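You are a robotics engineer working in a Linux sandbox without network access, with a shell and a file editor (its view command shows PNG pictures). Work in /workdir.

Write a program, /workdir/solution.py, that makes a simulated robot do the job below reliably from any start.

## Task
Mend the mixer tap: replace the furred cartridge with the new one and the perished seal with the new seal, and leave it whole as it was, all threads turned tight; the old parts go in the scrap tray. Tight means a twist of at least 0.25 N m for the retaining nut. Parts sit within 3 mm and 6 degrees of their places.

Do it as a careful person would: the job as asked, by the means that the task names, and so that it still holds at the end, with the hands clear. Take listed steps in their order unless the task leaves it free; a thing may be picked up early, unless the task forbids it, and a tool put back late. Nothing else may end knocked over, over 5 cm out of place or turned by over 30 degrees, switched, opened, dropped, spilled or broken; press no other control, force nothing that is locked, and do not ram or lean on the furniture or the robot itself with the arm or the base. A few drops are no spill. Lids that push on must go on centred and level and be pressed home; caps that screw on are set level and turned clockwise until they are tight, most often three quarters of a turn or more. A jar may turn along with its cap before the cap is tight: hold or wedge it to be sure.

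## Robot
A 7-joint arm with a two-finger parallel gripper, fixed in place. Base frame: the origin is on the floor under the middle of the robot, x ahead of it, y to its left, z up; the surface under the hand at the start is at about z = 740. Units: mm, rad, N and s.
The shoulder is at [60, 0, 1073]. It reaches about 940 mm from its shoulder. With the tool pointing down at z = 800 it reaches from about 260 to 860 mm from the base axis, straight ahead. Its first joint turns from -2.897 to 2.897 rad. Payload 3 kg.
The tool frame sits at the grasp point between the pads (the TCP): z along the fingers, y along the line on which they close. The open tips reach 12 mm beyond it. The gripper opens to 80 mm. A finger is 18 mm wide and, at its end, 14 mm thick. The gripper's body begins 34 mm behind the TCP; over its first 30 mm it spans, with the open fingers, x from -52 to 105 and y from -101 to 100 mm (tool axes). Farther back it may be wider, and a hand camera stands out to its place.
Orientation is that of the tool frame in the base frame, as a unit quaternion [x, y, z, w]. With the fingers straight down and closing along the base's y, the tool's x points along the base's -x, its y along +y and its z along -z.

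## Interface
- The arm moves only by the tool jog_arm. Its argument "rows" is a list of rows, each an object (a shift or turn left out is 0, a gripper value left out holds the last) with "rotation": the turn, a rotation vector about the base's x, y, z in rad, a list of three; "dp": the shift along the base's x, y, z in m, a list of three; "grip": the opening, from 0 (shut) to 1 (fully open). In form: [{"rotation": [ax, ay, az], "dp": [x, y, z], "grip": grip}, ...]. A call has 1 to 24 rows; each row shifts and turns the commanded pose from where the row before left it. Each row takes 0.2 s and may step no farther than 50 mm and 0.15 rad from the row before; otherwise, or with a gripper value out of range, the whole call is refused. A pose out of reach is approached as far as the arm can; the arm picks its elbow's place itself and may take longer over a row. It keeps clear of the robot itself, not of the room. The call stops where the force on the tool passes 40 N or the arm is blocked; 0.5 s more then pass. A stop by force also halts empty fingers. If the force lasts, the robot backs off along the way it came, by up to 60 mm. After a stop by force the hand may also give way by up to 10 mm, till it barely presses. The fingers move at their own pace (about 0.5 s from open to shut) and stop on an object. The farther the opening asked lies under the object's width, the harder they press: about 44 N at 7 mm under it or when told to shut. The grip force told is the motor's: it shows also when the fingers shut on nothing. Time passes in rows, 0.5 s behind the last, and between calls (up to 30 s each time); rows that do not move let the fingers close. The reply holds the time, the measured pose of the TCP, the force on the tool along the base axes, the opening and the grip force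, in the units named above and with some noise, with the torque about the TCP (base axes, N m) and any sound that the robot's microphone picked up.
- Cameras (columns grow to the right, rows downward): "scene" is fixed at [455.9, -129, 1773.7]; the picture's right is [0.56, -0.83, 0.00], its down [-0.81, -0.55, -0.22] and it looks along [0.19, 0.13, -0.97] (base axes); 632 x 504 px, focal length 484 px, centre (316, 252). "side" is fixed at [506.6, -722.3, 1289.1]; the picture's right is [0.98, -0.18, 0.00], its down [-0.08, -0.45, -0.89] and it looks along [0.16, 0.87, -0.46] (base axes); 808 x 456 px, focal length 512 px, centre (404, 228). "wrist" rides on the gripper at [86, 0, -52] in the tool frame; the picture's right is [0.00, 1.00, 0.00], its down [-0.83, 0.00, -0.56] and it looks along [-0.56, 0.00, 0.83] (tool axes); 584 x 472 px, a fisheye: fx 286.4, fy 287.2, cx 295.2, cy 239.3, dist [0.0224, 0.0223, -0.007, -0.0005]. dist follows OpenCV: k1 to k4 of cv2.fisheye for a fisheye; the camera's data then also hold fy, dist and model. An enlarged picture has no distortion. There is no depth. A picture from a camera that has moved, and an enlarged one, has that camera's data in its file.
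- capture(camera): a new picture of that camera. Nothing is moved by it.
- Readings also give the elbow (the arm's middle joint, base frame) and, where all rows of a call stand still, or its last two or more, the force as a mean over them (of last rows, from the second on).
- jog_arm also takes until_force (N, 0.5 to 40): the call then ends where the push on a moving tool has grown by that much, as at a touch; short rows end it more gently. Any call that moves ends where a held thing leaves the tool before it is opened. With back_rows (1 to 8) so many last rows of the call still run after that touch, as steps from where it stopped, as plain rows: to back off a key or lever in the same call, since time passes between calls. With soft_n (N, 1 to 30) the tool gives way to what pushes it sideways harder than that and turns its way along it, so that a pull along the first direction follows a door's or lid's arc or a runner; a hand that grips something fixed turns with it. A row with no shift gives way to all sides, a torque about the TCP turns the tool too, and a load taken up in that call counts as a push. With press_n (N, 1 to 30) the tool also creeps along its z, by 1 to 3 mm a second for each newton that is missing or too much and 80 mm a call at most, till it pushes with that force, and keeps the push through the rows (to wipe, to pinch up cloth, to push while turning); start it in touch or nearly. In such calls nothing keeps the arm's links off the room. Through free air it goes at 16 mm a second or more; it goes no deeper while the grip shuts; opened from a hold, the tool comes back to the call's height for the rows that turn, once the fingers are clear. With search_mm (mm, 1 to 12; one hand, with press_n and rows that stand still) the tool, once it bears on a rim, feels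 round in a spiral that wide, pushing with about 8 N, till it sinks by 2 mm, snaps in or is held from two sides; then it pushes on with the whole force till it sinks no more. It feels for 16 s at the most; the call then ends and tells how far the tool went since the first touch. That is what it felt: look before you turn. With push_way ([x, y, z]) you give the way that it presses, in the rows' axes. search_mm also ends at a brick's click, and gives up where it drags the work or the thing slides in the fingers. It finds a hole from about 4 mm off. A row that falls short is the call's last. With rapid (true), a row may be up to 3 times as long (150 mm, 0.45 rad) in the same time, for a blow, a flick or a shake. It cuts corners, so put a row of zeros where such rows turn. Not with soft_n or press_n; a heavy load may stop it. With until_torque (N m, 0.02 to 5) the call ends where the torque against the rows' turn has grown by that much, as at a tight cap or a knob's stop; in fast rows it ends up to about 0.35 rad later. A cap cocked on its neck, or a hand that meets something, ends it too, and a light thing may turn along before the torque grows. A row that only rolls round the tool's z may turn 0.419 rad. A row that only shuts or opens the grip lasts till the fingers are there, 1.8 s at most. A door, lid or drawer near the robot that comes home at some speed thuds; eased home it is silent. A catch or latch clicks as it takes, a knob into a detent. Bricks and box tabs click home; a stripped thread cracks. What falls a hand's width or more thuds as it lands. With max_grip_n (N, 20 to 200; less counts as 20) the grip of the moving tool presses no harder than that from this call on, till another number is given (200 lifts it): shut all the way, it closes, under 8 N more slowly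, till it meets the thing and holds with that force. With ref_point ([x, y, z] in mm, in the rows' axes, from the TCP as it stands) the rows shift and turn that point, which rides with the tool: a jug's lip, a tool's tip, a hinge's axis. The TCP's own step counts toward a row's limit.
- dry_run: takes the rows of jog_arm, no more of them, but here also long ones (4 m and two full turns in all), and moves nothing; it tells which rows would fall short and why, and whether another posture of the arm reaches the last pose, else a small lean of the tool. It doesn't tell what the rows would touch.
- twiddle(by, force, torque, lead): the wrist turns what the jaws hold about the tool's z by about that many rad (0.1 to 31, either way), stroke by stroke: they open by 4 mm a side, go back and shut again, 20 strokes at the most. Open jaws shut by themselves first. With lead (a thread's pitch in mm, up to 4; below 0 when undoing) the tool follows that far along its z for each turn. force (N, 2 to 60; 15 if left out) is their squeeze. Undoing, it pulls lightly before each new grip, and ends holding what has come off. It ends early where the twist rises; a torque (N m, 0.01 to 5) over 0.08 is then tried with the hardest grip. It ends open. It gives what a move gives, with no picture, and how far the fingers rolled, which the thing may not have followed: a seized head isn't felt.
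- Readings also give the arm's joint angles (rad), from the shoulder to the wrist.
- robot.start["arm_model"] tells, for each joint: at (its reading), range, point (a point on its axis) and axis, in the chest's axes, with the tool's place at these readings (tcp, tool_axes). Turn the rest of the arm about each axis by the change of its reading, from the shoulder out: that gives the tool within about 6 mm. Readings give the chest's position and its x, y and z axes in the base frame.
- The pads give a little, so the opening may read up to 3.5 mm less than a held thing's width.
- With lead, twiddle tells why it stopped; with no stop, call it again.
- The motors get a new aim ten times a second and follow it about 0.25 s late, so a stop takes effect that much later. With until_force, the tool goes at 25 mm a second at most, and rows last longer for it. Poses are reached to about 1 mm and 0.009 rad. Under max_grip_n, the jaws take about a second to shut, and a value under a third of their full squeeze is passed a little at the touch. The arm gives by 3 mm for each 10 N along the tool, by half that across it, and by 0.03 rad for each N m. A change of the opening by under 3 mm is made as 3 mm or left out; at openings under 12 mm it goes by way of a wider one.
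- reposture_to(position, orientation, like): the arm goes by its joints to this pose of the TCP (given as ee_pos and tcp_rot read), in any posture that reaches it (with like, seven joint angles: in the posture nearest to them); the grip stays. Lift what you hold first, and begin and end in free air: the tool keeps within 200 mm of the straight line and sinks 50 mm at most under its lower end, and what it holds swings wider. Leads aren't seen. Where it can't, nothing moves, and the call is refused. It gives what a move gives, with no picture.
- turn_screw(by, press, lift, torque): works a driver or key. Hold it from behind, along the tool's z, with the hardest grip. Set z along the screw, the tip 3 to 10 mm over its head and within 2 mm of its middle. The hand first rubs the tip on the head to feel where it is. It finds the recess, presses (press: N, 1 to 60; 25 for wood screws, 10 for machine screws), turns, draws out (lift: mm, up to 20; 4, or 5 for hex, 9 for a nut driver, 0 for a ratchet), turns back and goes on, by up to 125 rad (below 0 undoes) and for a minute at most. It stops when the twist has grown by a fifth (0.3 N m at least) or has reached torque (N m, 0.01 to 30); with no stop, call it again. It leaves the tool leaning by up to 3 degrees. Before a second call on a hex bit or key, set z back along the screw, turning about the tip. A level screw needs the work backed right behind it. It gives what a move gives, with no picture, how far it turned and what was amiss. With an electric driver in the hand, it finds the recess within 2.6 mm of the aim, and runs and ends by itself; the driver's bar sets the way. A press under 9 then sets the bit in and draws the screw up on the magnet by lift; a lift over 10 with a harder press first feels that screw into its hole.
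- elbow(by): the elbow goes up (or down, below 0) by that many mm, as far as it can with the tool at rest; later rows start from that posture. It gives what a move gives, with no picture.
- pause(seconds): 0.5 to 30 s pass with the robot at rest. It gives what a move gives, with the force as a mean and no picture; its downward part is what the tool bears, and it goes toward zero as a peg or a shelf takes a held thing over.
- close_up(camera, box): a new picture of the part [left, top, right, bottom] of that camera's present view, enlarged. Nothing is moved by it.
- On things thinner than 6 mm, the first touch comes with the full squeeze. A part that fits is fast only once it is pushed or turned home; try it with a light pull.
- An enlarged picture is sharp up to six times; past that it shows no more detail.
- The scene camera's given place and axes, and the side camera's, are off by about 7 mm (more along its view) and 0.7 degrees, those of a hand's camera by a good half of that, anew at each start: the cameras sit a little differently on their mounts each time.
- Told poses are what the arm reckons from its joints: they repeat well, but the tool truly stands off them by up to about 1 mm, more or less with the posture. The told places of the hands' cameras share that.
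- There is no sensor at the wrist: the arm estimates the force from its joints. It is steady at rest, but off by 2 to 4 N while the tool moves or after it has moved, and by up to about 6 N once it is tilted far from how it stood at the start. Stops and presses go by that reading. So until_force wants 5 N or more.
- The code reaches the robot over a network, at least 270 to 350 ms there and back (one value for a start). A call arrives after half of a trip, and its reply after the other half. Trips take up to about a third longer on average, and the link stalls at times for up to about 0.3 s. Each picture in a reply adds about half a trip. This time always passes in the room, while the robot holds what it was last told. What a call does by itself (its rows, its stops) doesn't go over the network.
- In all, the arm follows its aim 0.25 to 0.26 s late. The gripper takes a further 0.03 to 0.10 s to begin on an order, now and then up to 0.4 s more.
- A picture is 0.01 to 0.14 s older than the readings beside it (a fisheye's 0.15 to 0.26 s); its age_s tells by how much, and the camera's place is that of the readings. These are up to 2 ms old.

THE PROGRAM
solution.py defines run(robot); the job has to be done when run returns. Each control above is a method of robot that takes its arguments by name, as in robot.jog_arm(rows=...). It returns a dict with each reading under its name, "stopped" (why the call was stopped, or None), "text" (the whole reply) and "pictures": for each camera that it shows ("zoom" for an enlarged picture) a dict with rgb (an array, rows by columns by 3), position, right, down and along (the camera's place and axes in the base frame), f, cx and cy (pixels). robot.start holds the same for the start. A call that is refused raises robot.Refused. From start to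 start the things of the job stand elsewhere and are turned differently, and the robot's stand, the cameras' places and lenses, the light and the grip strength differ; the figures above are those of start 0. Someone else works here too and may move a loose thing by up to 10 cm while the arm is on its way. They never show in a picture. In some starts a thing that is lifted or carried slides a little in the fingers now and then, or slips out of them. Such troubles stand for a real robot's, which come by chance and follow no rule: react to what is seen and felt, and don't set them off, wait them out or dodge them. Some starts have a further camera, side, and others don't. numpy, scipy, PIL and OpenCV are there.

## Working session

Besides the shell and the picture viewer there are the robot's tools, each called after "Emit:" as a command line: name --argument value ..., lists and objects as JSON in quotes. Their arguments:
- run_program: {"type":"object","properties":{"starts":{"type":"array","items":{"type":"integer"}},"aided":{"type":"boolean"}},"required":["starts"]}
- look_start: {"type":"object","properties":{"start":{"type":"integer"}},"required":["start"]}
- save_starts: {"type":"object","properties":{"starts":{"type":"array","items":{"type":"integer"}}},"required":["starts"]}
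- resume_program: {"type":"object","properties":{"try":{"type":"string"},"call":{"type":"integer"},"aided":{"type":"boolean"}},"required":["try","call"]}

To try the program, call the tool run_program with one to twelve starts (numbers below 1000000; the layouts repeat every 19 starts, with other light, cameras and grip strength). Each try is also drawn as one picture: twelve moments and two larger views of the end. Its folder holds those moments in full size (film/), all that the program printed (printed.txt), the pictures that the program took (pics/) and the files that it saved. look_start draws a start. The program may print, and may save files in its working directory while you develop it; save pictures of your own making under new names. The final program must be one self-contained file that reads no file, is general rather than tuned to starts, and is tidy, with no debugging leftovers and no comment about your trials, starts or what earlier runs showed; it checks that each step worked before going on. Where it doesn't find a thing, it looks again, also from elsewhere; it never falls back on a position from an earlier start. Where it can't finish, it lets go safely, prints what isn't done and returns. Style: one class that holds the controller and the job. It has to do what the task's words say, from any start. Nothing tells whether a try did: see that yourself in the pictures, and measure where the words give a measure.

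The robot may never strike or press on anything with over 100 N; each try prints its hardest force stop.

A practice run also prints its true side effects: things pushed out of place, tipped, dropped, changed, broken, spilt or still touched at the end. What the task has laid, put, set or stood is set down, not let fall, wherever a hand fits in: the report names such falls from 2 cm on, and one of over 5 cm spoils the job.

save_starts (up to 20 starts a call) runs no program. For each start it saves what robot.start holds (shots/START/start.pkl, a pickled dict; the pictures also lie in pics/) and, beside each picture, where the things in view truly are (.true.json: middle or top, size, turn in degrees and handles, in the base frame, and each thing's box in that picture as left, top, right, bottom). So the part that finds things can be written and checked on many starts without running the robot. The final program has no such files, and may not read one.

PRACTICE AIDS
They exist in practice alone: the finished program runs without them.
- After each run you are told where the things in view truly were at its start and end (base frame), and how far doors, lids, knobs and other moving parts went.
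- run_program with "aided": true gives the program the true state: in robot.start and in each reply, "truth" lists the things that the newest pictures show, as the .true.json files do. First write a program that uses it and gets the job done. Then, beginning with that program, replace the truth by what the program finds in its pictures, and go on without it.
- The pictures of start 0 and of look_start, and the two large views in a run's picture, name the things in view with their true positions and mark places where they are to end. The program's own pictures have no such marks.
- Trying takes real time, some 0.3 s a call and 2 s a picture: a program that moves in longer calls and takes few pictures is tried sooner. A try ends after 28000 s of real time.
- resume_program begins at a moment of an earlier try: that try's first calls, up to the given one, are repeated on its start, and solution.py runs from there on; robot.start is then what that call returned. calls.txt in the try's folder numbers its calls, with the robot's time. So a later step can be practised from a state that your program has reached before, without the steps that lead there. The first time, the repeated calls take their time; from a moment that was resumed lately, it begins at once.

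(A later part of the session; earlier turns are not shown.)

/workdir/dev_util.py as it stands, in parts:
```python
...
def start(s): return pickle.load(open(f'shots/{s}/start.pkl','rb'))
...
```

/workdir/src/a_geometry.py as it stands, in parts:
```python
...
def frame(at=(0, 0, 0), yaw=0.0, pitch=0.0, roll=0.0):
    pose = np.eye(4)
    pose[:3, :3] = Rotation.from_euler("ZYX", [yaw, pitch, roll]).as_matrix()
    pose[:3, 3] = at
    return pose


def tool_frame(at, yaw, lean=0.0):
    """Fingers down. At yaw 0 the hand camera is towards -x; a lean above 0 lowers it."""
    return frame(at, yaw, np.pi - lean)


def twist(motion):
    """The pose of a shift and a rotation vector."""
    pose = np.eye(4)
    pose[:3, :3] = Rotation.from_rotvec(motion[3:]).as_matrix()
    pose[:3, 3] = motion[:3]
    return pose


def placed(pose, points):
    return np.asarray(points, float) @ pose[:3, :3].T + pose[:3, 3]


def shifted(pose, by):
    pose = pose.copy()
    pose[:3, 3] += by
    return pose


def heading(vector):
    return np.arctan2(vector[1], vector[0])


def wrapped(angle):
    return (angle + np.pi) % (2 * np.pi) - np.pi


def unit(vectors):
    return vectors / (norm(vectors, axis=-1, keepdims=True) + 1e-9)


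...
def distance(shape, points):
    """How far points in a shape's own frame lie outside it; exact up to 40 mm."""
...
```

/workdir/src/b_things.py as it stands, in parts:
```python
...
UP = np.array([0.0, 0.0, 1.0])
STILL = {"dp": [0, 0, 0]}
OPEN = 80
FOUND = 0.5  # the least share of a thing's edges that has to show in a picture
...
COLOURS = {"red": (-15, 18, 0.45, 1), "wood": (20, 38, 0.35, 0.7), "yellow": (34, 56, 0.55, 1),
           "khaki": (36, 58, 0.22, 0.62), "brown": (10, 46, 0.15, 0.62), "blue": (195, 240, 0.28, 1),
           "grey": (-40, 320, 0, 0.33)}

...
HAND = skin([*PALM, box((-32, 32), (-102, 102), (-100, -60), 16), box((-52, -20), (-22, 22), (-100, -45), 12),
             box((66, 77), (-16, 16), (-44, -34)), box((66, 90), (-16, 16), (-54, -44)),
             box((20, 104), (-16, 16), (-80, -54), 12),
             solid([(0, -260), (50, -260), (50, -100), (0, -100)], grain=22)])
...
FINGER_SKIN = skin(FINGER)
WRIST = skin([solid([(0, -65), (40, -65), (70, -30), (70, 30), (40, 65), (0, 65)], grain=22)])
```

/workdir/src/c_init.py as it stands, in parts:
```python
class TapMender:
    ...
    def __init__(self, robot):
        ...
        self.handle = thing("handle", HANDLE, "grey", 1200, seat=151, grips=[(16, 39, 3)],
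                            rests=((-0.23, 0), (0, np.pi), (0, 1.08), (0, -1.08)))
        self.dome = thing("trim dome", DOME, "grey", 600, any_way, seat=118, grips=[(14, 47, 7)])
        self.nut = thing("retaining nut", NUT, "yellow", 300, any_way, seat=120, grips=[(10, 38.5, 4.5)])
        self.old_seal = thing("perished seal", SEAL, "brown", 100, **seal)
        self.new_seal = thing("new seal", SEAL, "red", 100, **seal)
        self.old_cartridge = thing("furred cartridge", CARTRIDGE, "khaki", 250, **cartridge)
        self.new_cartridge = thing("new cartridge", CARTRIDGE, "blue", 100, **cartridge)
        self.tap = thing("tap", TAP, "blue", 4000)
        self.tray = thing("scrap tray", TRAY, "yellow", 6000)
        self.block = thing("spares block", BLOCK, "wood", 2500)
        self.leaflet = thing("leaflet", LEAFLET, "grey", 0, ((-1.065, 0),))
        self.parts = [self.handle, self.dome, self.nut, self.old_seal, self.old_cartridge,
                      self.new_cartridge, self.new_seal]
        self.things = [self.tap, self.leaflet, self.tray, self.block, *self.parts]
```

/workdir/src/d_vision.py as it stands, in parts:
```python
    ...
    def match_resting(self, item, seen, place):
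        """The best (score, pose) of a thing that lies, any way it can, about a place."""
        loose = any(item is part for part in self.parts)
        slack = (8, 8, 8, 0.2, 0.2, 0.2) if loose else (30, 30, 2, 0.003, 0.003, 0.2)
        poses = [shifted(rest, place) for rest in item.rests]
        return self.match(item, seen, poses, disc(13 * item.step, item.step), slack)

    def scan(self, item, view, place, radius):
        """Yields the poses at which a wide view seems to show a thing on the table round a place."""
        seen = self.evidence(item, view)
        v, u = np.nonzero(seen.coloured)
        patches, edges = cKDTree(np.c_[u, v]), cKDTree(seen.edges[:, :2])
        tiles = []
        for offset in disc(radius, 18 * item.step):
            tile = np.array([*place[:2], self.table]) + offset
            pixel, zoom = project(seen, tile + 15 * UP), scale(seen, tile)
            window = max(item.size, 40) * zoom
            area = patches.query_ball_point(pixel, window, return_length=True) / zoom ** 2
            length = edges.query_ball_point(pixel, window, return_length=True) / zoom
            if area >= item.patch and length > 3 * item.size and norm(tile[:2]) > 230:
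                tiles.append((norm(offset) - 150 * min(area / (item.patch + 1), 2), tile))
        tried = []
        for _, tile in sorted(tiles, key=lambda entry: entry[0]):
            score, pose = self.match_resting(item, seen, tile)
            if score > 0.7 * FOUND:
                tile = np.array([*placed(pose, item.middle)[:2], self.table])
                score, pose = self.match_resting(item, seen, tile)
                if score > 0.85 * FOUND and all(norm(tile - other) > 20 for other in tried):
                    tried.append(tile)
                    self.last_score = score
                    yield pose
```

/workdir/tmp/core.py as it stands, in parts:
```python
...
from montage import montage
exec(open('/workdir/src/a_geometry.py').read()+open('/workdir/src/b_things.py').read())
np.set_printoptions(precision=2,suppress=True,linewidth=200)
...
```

```bash
cd /workdir && python3 - <<'E'
s=open('src/d_vision.py').read()
a=s.index("        tried = []\n")
s=s[:a]+'''        found = []
        for _, tile in sorted(tiles, key=lambda entry: entry[0])[:36]:
            score, pose = self.match_resting(item, seen, tile)
            if score > 0.7 * FOUND:
                tile = np.array([*placed(pose, item.middle)[:2], self.table])
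                found.append(self.match_resting(item, seen, tile))
                if found[-1][0] > 1.25 * FOUND:
                    break
        poses = []
        for score, pose in sorted(found, key=lambda result: -result[0]):
            if score > 0.75 * FOUND and all(norm(pose[:2, 3] - other[:2, 3]) > 30 for other in poses):
                poses.append(pose)
        self.scores = sorted([round(float(f[0]),2) for f in found])[::-1][:4]  # DEV
        return poses[:3]

'''
s=s.replace('"""Yields the poses at which a wide view seems to show a thing on the table round a place."""','"""The poses, best first, at which a wide view seems to show a thing round a place."""')
open('src/d_vision.py','w').write(s)
s=open('src/b_things.py').read()
s=s.replace('''"blue": (195, 240, 0.28, 1),
           "grey"''','''"blue": (205, 240, 0.56, 1),
           "slate": (195, 230, 0.28, 0.65), "grey"''')
open('src/b_things.py','w').write(s)
s=open('src/c_init.py').read()
s=s.replace('TAP, "blue"','TAP, "slate"')
open('src/c_init.py','w').write(s)
E
cat > src/e_motion.py <<'E'
    # ---- Moving

    @property
    def tool(self):
        turn = Rotation.from_quat(self.reading["tcp_rot"]).as_rotvec()
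        return twist(np.r_[self.reading["ee_pos"], turn])

    @property
    def width(self):
        return self.reading["gripper_width"]

    def command(self, name, **arguments):
        """Runs one control and gives the reason why it stopped, if it did."""
        try:
            self.reading = getattr(self.robot, name)(**arguments)
        except self.robot.Refused as refusal:
            raise RuntimeError(f"the robot refused {name}: {refusal}") from None
        stop = self.reading["stopped"] or ""
        short = "out of reach" in self.reading["text"]
        if stop or short or name != "jog_arm" or "press_n" in arguments:
            self.aim = self.tool
        if self.held and ("left the tool" in stop or self.width < min(g[1] for g in self.held.grips) - 6):
            raise RuntimeError(f"the {self.held.name} slipped out of the fingers")
        if short or "passed its limit" in stop or "blocked" in stop:
            raise RuntimeError(f"the arm did not get through: {stop or 'out of reach'}")
        return stop

    @staticmethod
    def rows_through(poses):
        return [{"dp": ((b - a)[:3, 3] / 1000).tolist(),
                 "rotation": Rotation.from_matrix(b[:3, :3] @ a[:3, :3].T).as_rotvec().tolist()}
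                for a, b in zip(poses, poses[1:])]

    def coordinates(self, pose):
        """Place, yaw, pitch and roll of a tool pose; the yaw is counted as the last joint turns."""
        yaw, pitch, roll = Rotation.from_matrix(pose[:3, :3] * [-1, 1, -1]).as_euler("ZYX")
        middle = heading(pose[:3, 3] - self.shoulder) - np.mean(self.roll_range)
        return np.r_[pose[:3, 3], middle + wrapped(yaw - middle), pitch, roll]

    def between(self, start, goal, step, turn=0.13):
        """The poses on the straight way to a goal, without the start."""
        a, b = self.coordinates(start), self.coordinates(goal)
        count = int(max(norm((b - a)[:3]) / step, norm((b - a)[3:]) / turn)) + 1
        return [frame(q[:3], *q[3:]) @ frame(pitch=np.pi) for q in np.linspace(a, b, count + 1)[1:]]

    def move(self, *goals, step=30, **options):
        """Goes straight from goal to goal; tells whether a touch ended that early."""
        poses = [self.aim]
        for goal in goals:
            poses += self.between(poses[-1], goal, step) + [goal]
        rows = self.rows_through(poses[:-1])
        for first in range(0, len(rows), 24):
            self.aim = poses[min(first + 24, len(rows))]
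            if self.command("jog_arm", rows=rows[first:first + 24], **options):
                return True
        if norm((self.aim - self.tool)[:3, 3]) > 12 or abs(self.aim - self.tool)[:3, :3].max() > 0.1:
            self.aim = self.tool
            raise RuntimeError("the arm fell short of its goal")
        return False

    def feel(self, goal, step=3, force=6):
        """Creeps to a goal or till it touches; gives the way that is left."""
        touched = self.move(goal, step=step, until_force=force)
        return norm((goal - self.tool)[:3, 3]) if touched else 0.0

    def align(self, goal):
        """Goes to a goal close by and takes out what the arm misses it by."""
        self.move(goal, step=8)
        for _ in range(4):
            miss = (goal - self.tool)[:3, 3]
            if norm(miss[:2]) < 0.45:
                break
            self.move(shifted(self.aim, miss * (1 if norm(miss) > 1.5 else 0.6)))

    def grip(self, opening):
        self.opening = min(opening, OPEN)
        self.command("jog_arm", rows=[{"grip": self.opening / OPEN}, STILL, STILL])

    # ---- Planning

    def wrist_at(self, pose):
        flange = placed(pose, (0, 0, -self.wrist_back))
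        to_elbow = self.shoulder + 150 * UP - flange
        return flange + self.wrist_aside * unit(to_elbow - (to_elbow @ pose[:3, 2]) * pose[:3, 2])

    def reaches(self, pose, spare=8):
        roll = heading(pose[:3, 3] - self.shoulder) - self.coordinates(pose)[3]
        return (self.roll_range[0] + 0.15 < roll < self.roll_range[1] - 0.15 and norm(pose[:2, 3]) > 275
                and norm(self.wrist_at(pose) - self.shoulder) < self.arm_length - spare)

    def can_follow(self, *goals):
        """Asks the robot whether its joints allow a way through leaning poses."""
        if all(goal[2, 2] < -0.95 for goal in goals):
            return True
        poses = [self.aim]
        for goal in goals:
            poses += self.between(poses[-1], goal, 400, 1.0)
        try:
            return "would fall short" not in self.robot.dry_run(rows=self.rows_through(poses))
        except self.robot.Refused:
            return False

    def room(self, points, *ignored):
        """The least distance, up to 40 mm, from some points to the things on the table."""
        least = 40.0
        for item in self.things:
            if item.pose is not None and not any(item is other for other in (self.held, *ignored)):
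                local = placed(inv(item.pose), points)
                local = local[(abs(local - item.middle) < item.half + least).all(1)]
                if len(local):
                    least = min(least, distance(item.shape, local).min())
        return least

    def hand_at(self, pose, width):
        finger = FINGER_SKIN + (0, width / 2, 0)
        return np.vstack([placed(pose, np.vstack([finger, finger * (1, -1, 1), HAND])),
                          WRIST + self.wrist_at(pose)])

    def free_room(self, pose, width):
        """The room round the hand and what it holds, the table included."""
        points = self.hand_at(pose, width)
        if self.held:
            points = np.vstack([points, placed(pose @ self.hold, self.held.skin)])
        return min(self.room(points), points[:, 2].min() - self.table)

    def ease(self, pose, width, part):
        """How well the hand fits in where it takes or leaves a part: above 0 if it does at all."""
        points = self.hand_at(pose, width)
        fingers, rest = np.split(points, [2 * len(FINGER_SKIN)])
        if rest[:, 2].min() < self.table + 1:
            return -1
        low = fingers[:, 2] < fingers[:, 2].min() + 12
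        fingers[:, 2] = np.maximum(fingers[:, 2], fingers[:, 2].min() + 4.5)
        above = self.room(np.vstack([fingers[~low], rest]), part) - 4
        tips = self.room(fingers[low], part) - 1.5 if above > 0 else -1
        return min(above, 12) + min(tips, 6) if tips > 0 else -1

    def floor(self, pose, width, lowest):
        """How low the tool can sink from above onto a pose's place with room to spare."""
        height = max(self.table + 330, lowest)
        level = None
        while True:
            spare = self.free_room(shifted(pose, UP * (height - pose[2, 3])), width) - 9
            if spare < 0:
                return level
            if height <= lowest:
                return lowest
            level, height = height, max(lowest, height - max(spare, 6))

    def route(self, goal):
        """The corners of the lowest way to a goal that passes over everything, or None."""
        poses = [self.aim, *self.between(self.aim, goal, 14, 0.12)]
        floors = [self.floor(pose, self.width, min(self.aim[2, 3], goal[2, 3])) for pose in poses]
        if None in floors:
            return None
        floors = np.array([self.aim[2, 3], *np.maximum(floors[1:], floors[:-1]), goal[2, 3]])
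        levels = np.minimum(np.maximum.accumulate(floors), np.maximum.accumulate(floors[::-1])[::-1])[1:-1]
        corners, first = [], 0
        for last in range(1, len(poses)):
            if last == len(levels) or np.ptp(levels[first:last + 1]) > 25:
                level = levels[first:last].max()
                corners += [shifted(poses[i], UP * (level - poses[i][2, 3])) for i in (first, last)]
                first = last
        return [*corners, goal] if all(self.reaches(corner, 2) for corner in corners[1:]) else None

    def travel(self, goal):
        """Goes to a pose in free air, by way of a place nearer the robot if need be."""
        corners = self.route(goal)
        if corners is None:
            inner = self.shoulder + unit((self.aim + goal)[:3, 3] * (1, 1, 0)) * 480
            via = tool_frame([*inner[:2], self.table + 230], self.coordinates(goal)[3])
            if self.route(via):
                self.move(*self.route(via))
                corners = self.route(goal)
        if corners is None:
            raise RuntimeError("there is no clear way for the hand")
        self.move(*corners, step=30 if self.held else 42)

    def can_hover(self, pose, width):
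        return self.reaches(pose) and self.floor(pose, width, pose[2, 3]) == pose[2, 3]

    @staticmethod
    def best(options, worth, bonus):
        """Yields, cheapest first, the (cost, ...) options whose worth, up to a bonus, is above 0."""
        rated = []
        for option in [*sorted(options, key=lambda entry: entry[0]), (np.inf,)]:
            rated.sort(key=lambda entry: -entry[0])
            while rated and rated[-1][0] <= option[0] - bonus:
                yield rated.pop()[1]
            gain = worth(*option[1:]) if option[1:] else 0
            if gain > 0:
                rated.append((option[0] - gain, option[1:]))

E
```

```text
(no output)
```

```bash
cd /workdir && ls -la . src tmp runs | head -120 && cat src/a_geometry.py src/b_things.py src/c_init.py
```

```text
.:
total 72
drwxr-xr-x  8 agent agent 4096 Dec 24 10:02 .
drwxr-xr-x 22 root  root  4096 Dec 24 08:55 ..
-rw-r--r--  1 agent agent 6487 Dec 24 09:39 aided_step.py
-rw-r--r--  1 agent agent 3689 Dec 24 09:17 base.py
-rw-r--r--  1 agent agent  892 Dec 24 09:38 dev_util.py
-rwxr-xr-x  1 agent agent  208 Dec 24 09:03 last.sh
-rw-r--r--  1 agent agent  742 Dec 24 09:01 montage.py
drwxr-xr-x  2 agent agent 4096 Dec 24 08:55 pics
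drwxr-xr-x 30 agent agent 4096 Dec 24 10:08 runs
drwxr-xr-x 21 agent agent 4096 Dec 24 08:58 shots
-rw-r--r--  1 agent agent 4550 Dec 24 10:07 solution.py
drwxr-xr-x  2 agent agent 4096 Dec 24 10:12 src
drwxr-xr-x  3 agent agent 4096 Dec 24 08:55 start0
-rw-r--r--  1 agent agent 5825 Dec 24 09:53 step.py
drwxr-xr-x  2 agent agent 4096 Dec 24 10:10 tmp

runs:
total 120
drwxr-xr-x 30 agent agent 4096 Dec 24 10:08 .
drwxr-xr-x  8 agent agent 4096 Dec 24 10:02 ..
drwxr-xr-x  4 agent agent 4096 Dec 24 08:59 002_start0
drwxr-xr-x  4 agent agent 4096 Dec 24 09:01 003_start0
drwxr-xr-x  4 agent agent 4096 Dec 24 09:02 004_start0
drwxr-xr-x  4 agent agent 4096 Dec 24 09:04 005_start0
drwxr-xr-x  4 agent agent 4096 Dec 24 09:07 006_start0
drwxr-xr-x  4 agent agent 4096 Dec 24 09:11 007_start0
drwxr-xr-x  4 agent agent 4096 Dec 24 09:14 008_start0
drwxr-xr-x  4 agent agent 4096 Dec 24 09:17 009_start0
drwxr-xr-x  4 agent agent 4096 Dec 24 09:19 010_start0
drwxr-xr-x  4 agent agent 4096 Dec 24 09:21 011_start0
drwxr-xr-x  4 agent agent 4096 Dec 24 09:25 012_start0
drwxr-xr-x  4 agent agent 4096 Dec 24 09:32 013_start0
drwxr-xr-x  4 agent agent 4096 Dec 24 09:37 014_start0
drwxr-xr-x  4 agent agent 4096 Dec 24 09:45 015_start1
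drwxr-xr-x  4 agent agent 4096 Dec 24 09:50 015_start10
drwxr-xr-x  4 agent agent 4096 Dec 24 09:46 015_start14
drwxr-xr-x  4 agent agent 4096 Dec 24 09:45 015_start2
drwxr-xr-x  4 agent agent 4096 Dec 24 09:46 015_start3
drwxr-xr-x  4 agent agent 4096 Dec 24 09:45 015_start5
drwxr-xr-x  4 agent agent 4096 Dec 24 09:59 016_start0
drwxr-xr-x  4 agent agent 4096 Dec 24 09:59 016_start12
drwxr-xr-x  4 agent agent 4096 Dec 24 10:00 016_start13
drwxr-xr-x  4 agent agent 4096 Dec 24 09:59 016_start16
drwxr-xr-x  4 agent agent 4096 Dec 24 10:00 016_start4
drwxr-xr-x  4 agent agent 4096 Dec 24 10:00 016_start6
drwxr-xr-x  4 agent agent 4096 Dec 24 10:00 016_start7
drwxr-xr-x  4 agent agent 4096 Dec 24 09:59 016_start9
drwxr-xr-x  4 agent agent 4096 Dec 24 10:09 017_start0

src:
total 48
drwxr-xr-x 2 agent agent  4096 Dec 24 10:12 .
drwxr-xr-x 8 agent agent  4096 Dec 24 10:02 ..
-rw-r--r-- 1 agent agent  6466 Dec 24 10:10 a_geometry.py
-rw-r--r-- 1 agent agent  3703 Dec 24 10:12 b_things.py
-rw-r--r-- 1 agent agent  2684 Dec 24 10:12 c_init.py
-rw-r--r-- 1 agent agent 10693 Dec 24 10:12 d_vision.py
-rw-r--r-- 1 agent agent  9276 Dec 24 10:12 e_motion.py

tmp:
total 103484
drwxr-xr-x 2 agent agent     4096 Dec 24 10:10 .
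drwxr-xr-x 8 agent agent     4096 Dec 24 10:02 ..
-rw-r--r-- 1 agent agent     2666 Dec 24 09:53 ba.py
-rw-r--r-- 1 agent agent  3069838 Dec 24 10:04 cartridge.pkl
-rw-r--r-- 1 agent agent     2115 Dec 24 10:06 col.py
-rw-r--r-- 1 agent agent     3533 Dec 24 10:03 core.py
-rw-r--r-- 1 agent agent  3069838 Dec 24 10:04 dome.pkl
-rw-r--r-- 1 agent agent     1026 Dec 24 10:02 edge.py
-rw-r--r-- 1 agent agent     3643 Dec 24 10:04 fit.py
-rw-r--r-- 1 agent agent  3069838 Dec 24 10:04 handle.pkl
-rw-r--r-- 1 agent agent  2973148 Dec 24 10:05 m1.png
-rw-r--r-- 1 agent agent  3061770 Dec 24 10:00 m2.png
-rw-r--r-- 1 agent agent     4887 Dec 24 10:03 mounts.pkl
-rw-r--r-- 1 agent agent  3069838 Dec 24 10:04 nut.pkl
-rw-r--r-- 1 agent agent     1351 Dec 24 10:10 off.py
-rw-r--r-- 1 agent agent     1132 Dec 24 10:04 ov.py
-rw-r--r-- 1 agent agent     2285 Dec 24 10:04 prof.py
-rw-r--r-- 1 agent agent     2204 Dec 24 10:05 prof2.py
-rw-r--r-- 1 agent agent  3069838 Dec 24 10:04 seal.pkl
-rw-r--r-- 1 agent agent     1072 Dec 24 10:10 t1.py
-rw-r--r-- 1 agent agent 84511736 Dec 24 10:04 zooms.pkl
"""Mends a mixer tap: strips it, renews its cartridge and seal and builds it up again.

Lengths are in mm and angles in rad; a pose is a 4 x 4 matrix in the base frame.
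Every thing is described by its shape. The same shape is matched to the edges in
the pictures, to find the thing, and is kept clear of the hand, to plan the moves.
"""
from itertools import product
from types import SimpleNamespace

import cv2
import numpy as np
from numpy.linalg import inv, norm
from scipy.ndimage import distance_transform_edt
from scipy.optimize import least_squares
from scipy.spatial import cKDTree
from scipy.spatial.transform import Rotation


def frame(at=(0, 0, 0), yaw=0.0, pitch=0.0, roll=0.0):
    pose = np.eye(4)
    pose[:3, :3] = Rotation.from_euler("ZYX", [yaw, pitch, roll]).as_matrix()
    pose[:3, 3] = at
    return pose


def tool_frame(at, yaw, lean=0.0):
    """Fingers down. At yaw 0 the hand camera is towards -x; a lean above 0 lowers it."""
    return frame(at, yaw, np.pi - lean)


def twist(motion):
    """The pose of a shift and a rotation vector."""
    pose = np.eye(4)
    pose[:3, :3] = Rotation.from_rotvec(motion[3:]).as_matrix()
    pose[:3, 3] = motion[:3]
    return pose


def placed(pose, points):
    return np.asarray(points, float) @ pose[:3, :3].T + pose[:3, 3]


def shifted(pose, by):
    pose = pose.copy()
    pose[:3, 3] += by
    return pose


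def heading(vector):
    return np.arctan2(vector[1], vector[0])


def wrapped(angle):
    return (angle + np.pi) % (2 * np.pi) - np.pi


def unit(vectors):
    return vectors / (norm(vectors, axis=-1, keepdims=True) + 1e-9)


def disc(radius, step):
    """Level offsets on a grid within a radius, the nearest first."""
    line = np.arange(-(radius // step), radius // step + 1) * step
    grid = np.stack(np.meshgrid(line, line, [0.0]), -1).reshape(-1, 3)
    grid = grid[norm(grid, axis=1) <= radius]
    return grid[np.argsort(norm(grid, axis=1), kind="stable")]


def ring(half, r, z, step):
    """Points and tangents of the level line that runs round a rectangle at distance r."""
    if not any(half):
        angle = np.linspace(0, 2 * np.pi, max(10, int(2 * np.pi * r / step)), endpoint=False)
        cos, sin = np.cos(angle), np.sin(angle)
        return np.c_[r * cos, r * sin, 0 * cos + z, -sin, cos, 0 * cos]
    x, y = half[0] + r, half[1] + r
    xs, ys = (np.linspace(-h, h, int(2 * h / step) + 2) for h in np.minimum(half, (x, y)))
    return np.array([(a, b, z, 1, 0, 0) for a in xs for b in (-y, y)]
                    + [(a, b, z, 0, 1, 0) for b in ys for a in (-x, x)], float)


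def solid(profile, half=(0, 0), centre=(0, 0), grain=7):
    """A profile of (r, z) corners swept round an upright axis, or round a rectangle."""
    profile, centre = np.array(profile, float), np.array([*centre, 0.0])
    step = max(2.5, sum(half) / 20)
    rims = np.vstack([ring(half, r, z, step) for r, z in profile if r > 0])
    closed = np.c_[np.where(profile[:, 0] > 0, profile[:, 0], -min(half)), profile[:, 1]]
    skin = np.vstack([ring(half, r, z, grain) for a, b in zip(closed, np.roll(closed, -1, 0))
                      if max(a[0], b[0]) > 0
                      for r, z in np.linspace(a, b, int(norm(a - b) / grain) + 1, endpoint=False)])
    corner = np.array([-10, profile[:, 1].min() - 40])
    cells = (np.c_[np.where(profile[:, 0] > 0, profile[:, 0], -20), profile[:, 1]] - corner) * 4
    inside = np.zeros((cells.max(0)[::-1] + 160).astype(int), np.uint8)
    cv2.fillPoly(inside, [np.round(cells).astype(np.int32)], 1)
    field = (distance_transform_edt(1 - inside) - distance_transform_edt(inside) + inside) / 4
    return SimpleNamespace(profile=profile, half=half, centre=centre, field=field, corner=corner,
                           rims=rims + [*centre, 0, 0, 0], skin=skin[:, :3] + centre)


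def box(x, y, z, grain=7):
    half = (np.ptp(x) / 2 - 1, np.ptp(y) / 2 - 1)
    return solid([(0, z[0]), (1, z[0]), (1, z[1]), (0, z[1])], half, (np.mean(x), np.mean(y)), grain)


def stud(x, y, z, r):
    return solid([(0, z - 1), (r, z), (0, z)], centre=(x, y))


def distance(shape, points):
    """How far points in a shape's own frame lie outside it; exact up to 40 mm."""
    result = np.inf
    for part in shape:
        x, y = (abs(points[..., i] - part.centre[i]) - part.half[i] for i in (0, 1))
        r = np.hypot(np.maximum(x, 0), np.maximum(y, 0)) + np.minimum(np.maximum(x, y), 0)
        row = np.clip((points[..., 2] - part.corner[1]) * 4 + 0.5, 0, part.field.shape[0] - 1)
        column = np.clip((r - part.corner[0]) * 4 + 0.5, 0, part.field.shape[1] - 1)
        result = np.minimum(result, part.field[row.astype(int), column.astype(int)])
    return result


def skin(shape):
    return np.vstack([part.skin for part in shape])


def contour(shape, eye):
    """Points and tangents of the edges of a shape that are seen from a point in its frame."""
    lines = [part.rims for part in shape]
    for part in shape:
        if any(part.half):
            continue
        away = eye - part.centre
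        for (r, low), (r_next, high) in zip(part.profile, part.profile[1:]):
            if r == r_next and high > low and r < norm(away[:2]):
                count = int((high - low) / 2.5) + 1
                for side, k in product((-1, 1), range(count)):
                    angle = heading(away) + side * np.arccos(r / norm(away[:2]))
                    point = r * np.cos(angle), r * np.sin(angle), low + (high - low) * (k + 0.5) / count
                    lines.append([[*(part.centre + point), 0, 0, 1]])
    lines = np.vstack(lines)
    steps = np.r_[1.5:46:2.2, 50:200:14][:, None]
    rays = lines[:, None, :3] + unit(eye - lines[:, :3])[:, None] * steps
    return lines[distance(shape, rays).min(1) > -0.2]


def project(view, points):
    x, y, z = np.moveaxis((points - view.pose[:3, 3]) @ view.pose[:3, :3], -1, 0)
    if view.dist is None:
        gain = 1 / np.maximum(z, 1)
    else:
        r = np.hypot(x, y) + 1e-9
        angle = np.minimum(np.arctan2(r, z), 1.7)
        gain = angle * np.polyval([*view.dist[::-1], 1], angle ** 2) / r
    return np.stack([x * gain, y * gain], -1) * view.focal + view.centre


def scale(view, point):
    """Pixels to the mm at a point."""
    return view.focal[0] / norm(point - view.pose[:3, 3])


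def sampled(image, pixels, *layer):
    u, v = (np.clip(pixels[..., i] + 0.5, 0, image.shape[-1 - i] - 1).astype(int) for i in (0, 1))
    return image[(*layer, v, u)]


def thing(name, shape, colour, patch, rests=((0, 0),), **more):
    """A thing: `patch` is the least area of its colour, `rests` the (pitch, roll) it can lie at."""
    points = skin(shape)
    middle, half = (points.max(0) + points.min(0)) / 2, np.ptp(points, axis=0) / 2
    size = norm(points - middle, axis=1).max()
    step = max(3, size / 25)
    is_round = not any(shape[0].half)
    poses = []
    for pitch, roll in rests:
        count = 1 if is_round and abs(np.sin(pitch)) < 0.1 else int(2.6 * size / step)
        for yaw in np.linspace(0, 2 * np.pi, count, endpoint=False):
            pose = frame(yaw=yaw, pitch=pitch, roll=roll) @ frame(-middle)
            poses.append(shifted(pose, -UP * placed(pose, points)[:, 2].min()))
    return SimpleNamespace(name=name, shape=shape, colour=colour, patch=patch, skin=points,
                           middle=middle, half=half, size=size, step=step, round=is_round,
                           rests=poses, pose=None, **more)


def middle_of(item):
    return placed(item.pose, item.middle)


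UP = np.array([0.0, 0.0, 1.0])
STILL = {"dp": [0, 0, 0]}
OPEN = 80
FOUND = 0.5  # the least share of a thing's edges that has to show in a picture

# Hue (degrees, from -40) and saturation, with the table taken as grey.
COLOURS = {"red": (-15, 18, 0.45, 1), "wood": (20, 38, 0.35, 0.7), "yellow": (34, 56, 0.55, 1),
           "khaki": (36, 58, 0.22, 0.62), "brown": (10, 46, 0.15, 0.62), "blue": (205, 240, 0.56, 1),
           "slate": (195, 230, 0.28, 0.65), "grey": (-40, 320, 0, 0.33)}

# Shapes, each in its own frame: the origin is the middle of its foot.
CARTRIDGE = [solid([(0, 0), (11, 0), (12.4, 1.5), (12.4, 36), (8.4, 36), (8.4, 48.2),
                    (4, 48.2), (4, 71.2), (0, 72)])]
SEAL = [solid([(9, 0.6), (13.8, 0.6), (13.8, 4.4), (9, 4.4)])]
NUT = [solid([(16.9, 0.6), (19.25, 0.6), (19.25, 19.6), (9.1, 19.6), (9.1, 16), (16.9, 16)])]
DOME = [solid([(20.85, 1.2), (23.3, 1.2), (23.3, 23.5), (20.95, 27.9), (9.55, 29), (9.55, 24),
               (20.85, 22)])]
DOTS = np.array([(11.2, -6, 22.2), (11.2, 6, 22.2)])  # the handle's blue and red marks
HANDLE = [box((-77.5, 19.6), (-19, 19), (15.6, 21.7)),
          solid([(4.5, 0.3), (11.2, 0.3), (11.2, 15.6), (4.5, 15.6)]), *(stud(*dot, 2) for dot in DOTS)]
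SCREWS = np.array([(x, y, 8.5) for x in (-42, 42) for y in (-66, 66)])
NECK_TOP, STEM_TOP = 129, 166
BODY = [box((-24, 24), (-24, 24), (7, 117.5)), box((-119, -24), (-20.5, 20.5), (92, 114)),
        solid([(13.3, 117.5), (16, 117.5), (16, NECK_TOP), (13.3, NECK_TOP)])]
TAP = [box((-55, 55), (-79.5, 79.5), (0, 7)), *(stud(*screw, 3.7) for screw in SCREWS), *BODY]
TRAY = [solid([(0, 0), (8, 0), (13, 27.5), (10, 27.5), (6, 4), (0, 4)], (52, 42))]
PEG = (28, 0, 23)  # where the new seal sits on the spares block
BLOCK = [box((-60, 60), (-30, 30), (0, 13)), stud(-27, 0, 13, 13.5),
         solid([(0, 13), (7.5, 13), (7.5, 27), (0, 27)], centre=PEG[:2])]
LEAFLET = [box((0, 302), (-210, 210), (-2, 0), 20)]

# The hand in the tool frame, and the finger that stands on the side of +y when shut.
PALM = [box((-24, 24), (y, y + 51), (-60, -34), 9) for y in (-102, -51, 0, 51)]
HAND = skin([*PALM, box((-32, 32), (-102, 102), (-100, -60), 16), box((-52, -20), (-22, 22), (-100, -45), 12),
             box((66, 77), (-16, 16), (-44, -34)), box((66, 90), (-16, 16), (-54, -44)),
             box((20, 104), (-16, 16), (-80, -54), 12),
             solid([(0, -260), (50, -260), (50, -100), (0, -100)], grain=22)])
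FINGER = [box((-9, 9), (0, 14), (-10, 12), 5), box((-10, 10), (2, 26), (-34, -10))]
FINGER_SKIN = skin(FINGER)
WRIST = skin([solid([(0, -65), (40, -65), (70, -30), (70, 30), (40, 65), (0, 65)], grain=22)])


class TapMender:
    """The controller and the job. A step that fails raises RuntimeError and is tried anew."""

    def __init__(self, robot):
        self.robot = robot
        self.reading = robot.start
        self.aim = self.tool  # the commanded pose, from which the next rows count
        self.opening = OPEN
        self.held = None
        self.hold = None  # the held part's pose in the tool frame
        self.mount = np.eye(4)  # how the hand camera sits off its told place
        self.drift = {}  # how far the fixed cameras do
        self.grey = {}  # the table's colour in each camera
        self.table = 740.0

        model = robot.start["arm_model"]
        joints = np.array(model["point"])
        self.shoulder = joints[1] + robot.start["chest position"]
        self.arm_length = norm(joints[3] - joints[1]) + norm(joints[4] - joints[3])
        self.wrist_back = (model["tcp"] - joints[4]) @ model["axis"][6]
        self.wrist_aside = norm(np.cross(model["tcp"] - joints[4], model["axis"][6]))
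        self.roll_range = model["range"][6]

        # seat: the height of a part's foot in the tap. grips: where it can be held, each as
        # the height on its axis, its width there and the level that the tips must stay above.
        quarter = np.pi / 2
        any_way = ((0, 0), (quarter, 0), (np.pi, 0))
        cartridge = dict(rests=any_way[:2], seat=94, grips=[(50, 16.5, 38), (62, 8, 50), (22, 25, 8)])
        seal = dict(seat=130, grips=[(2.5, 27.5, 0.3)])
        self.handle = thing("handle", HANDLE, "grey", 1200, seat=151, grips=[(16, 39, 3)],
                            rests=((-0.23, 0), (0, np.pi), (0, 1.08), (0, -1.08)))
        self.dome = thing("trim dome", DOME, "grey", 600, any_way, seat=118, grips=[(14, 47, 7)])
        self.nut = thing("retaining nut", NUT, "yellow", 300, any_way, seat=120, grips=[(10, 38.5, 4.5)])
        self.old_seal = thing("perished seal", SEAL, "brown", 100, **seal)
        self.new_seal = thing("new seal", SEAL, "red", 100, **seal)
        self.old_cartridge = thing("furred cartridge", CARTRIDGE, "khaki", 250, **cartridge)
        self.new_cartridge = thing("new cartridge", CARTRIDGE, "blue", 100, **cartridge)
        self.tap = thing("tap", TAP, "slate", 4000)
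        self.tray = thing("scrap tray", TRAY, "yellow", 6000)
        self.block = thing("spares block", BLOCK, "wood", 2500)
        self.leaflet = thing("leaflet", LEAFLET, "grey", 0, ((-1.065, 0),))
        self.parts = [self.handle, self.dome, self.nut, self.old_seal, self.old_cartridge,
                      self.new_cartridge, self.new_seal]
        self.things = [self.tap, self.leaflet, self.tray, self.block, *self.parts]
```

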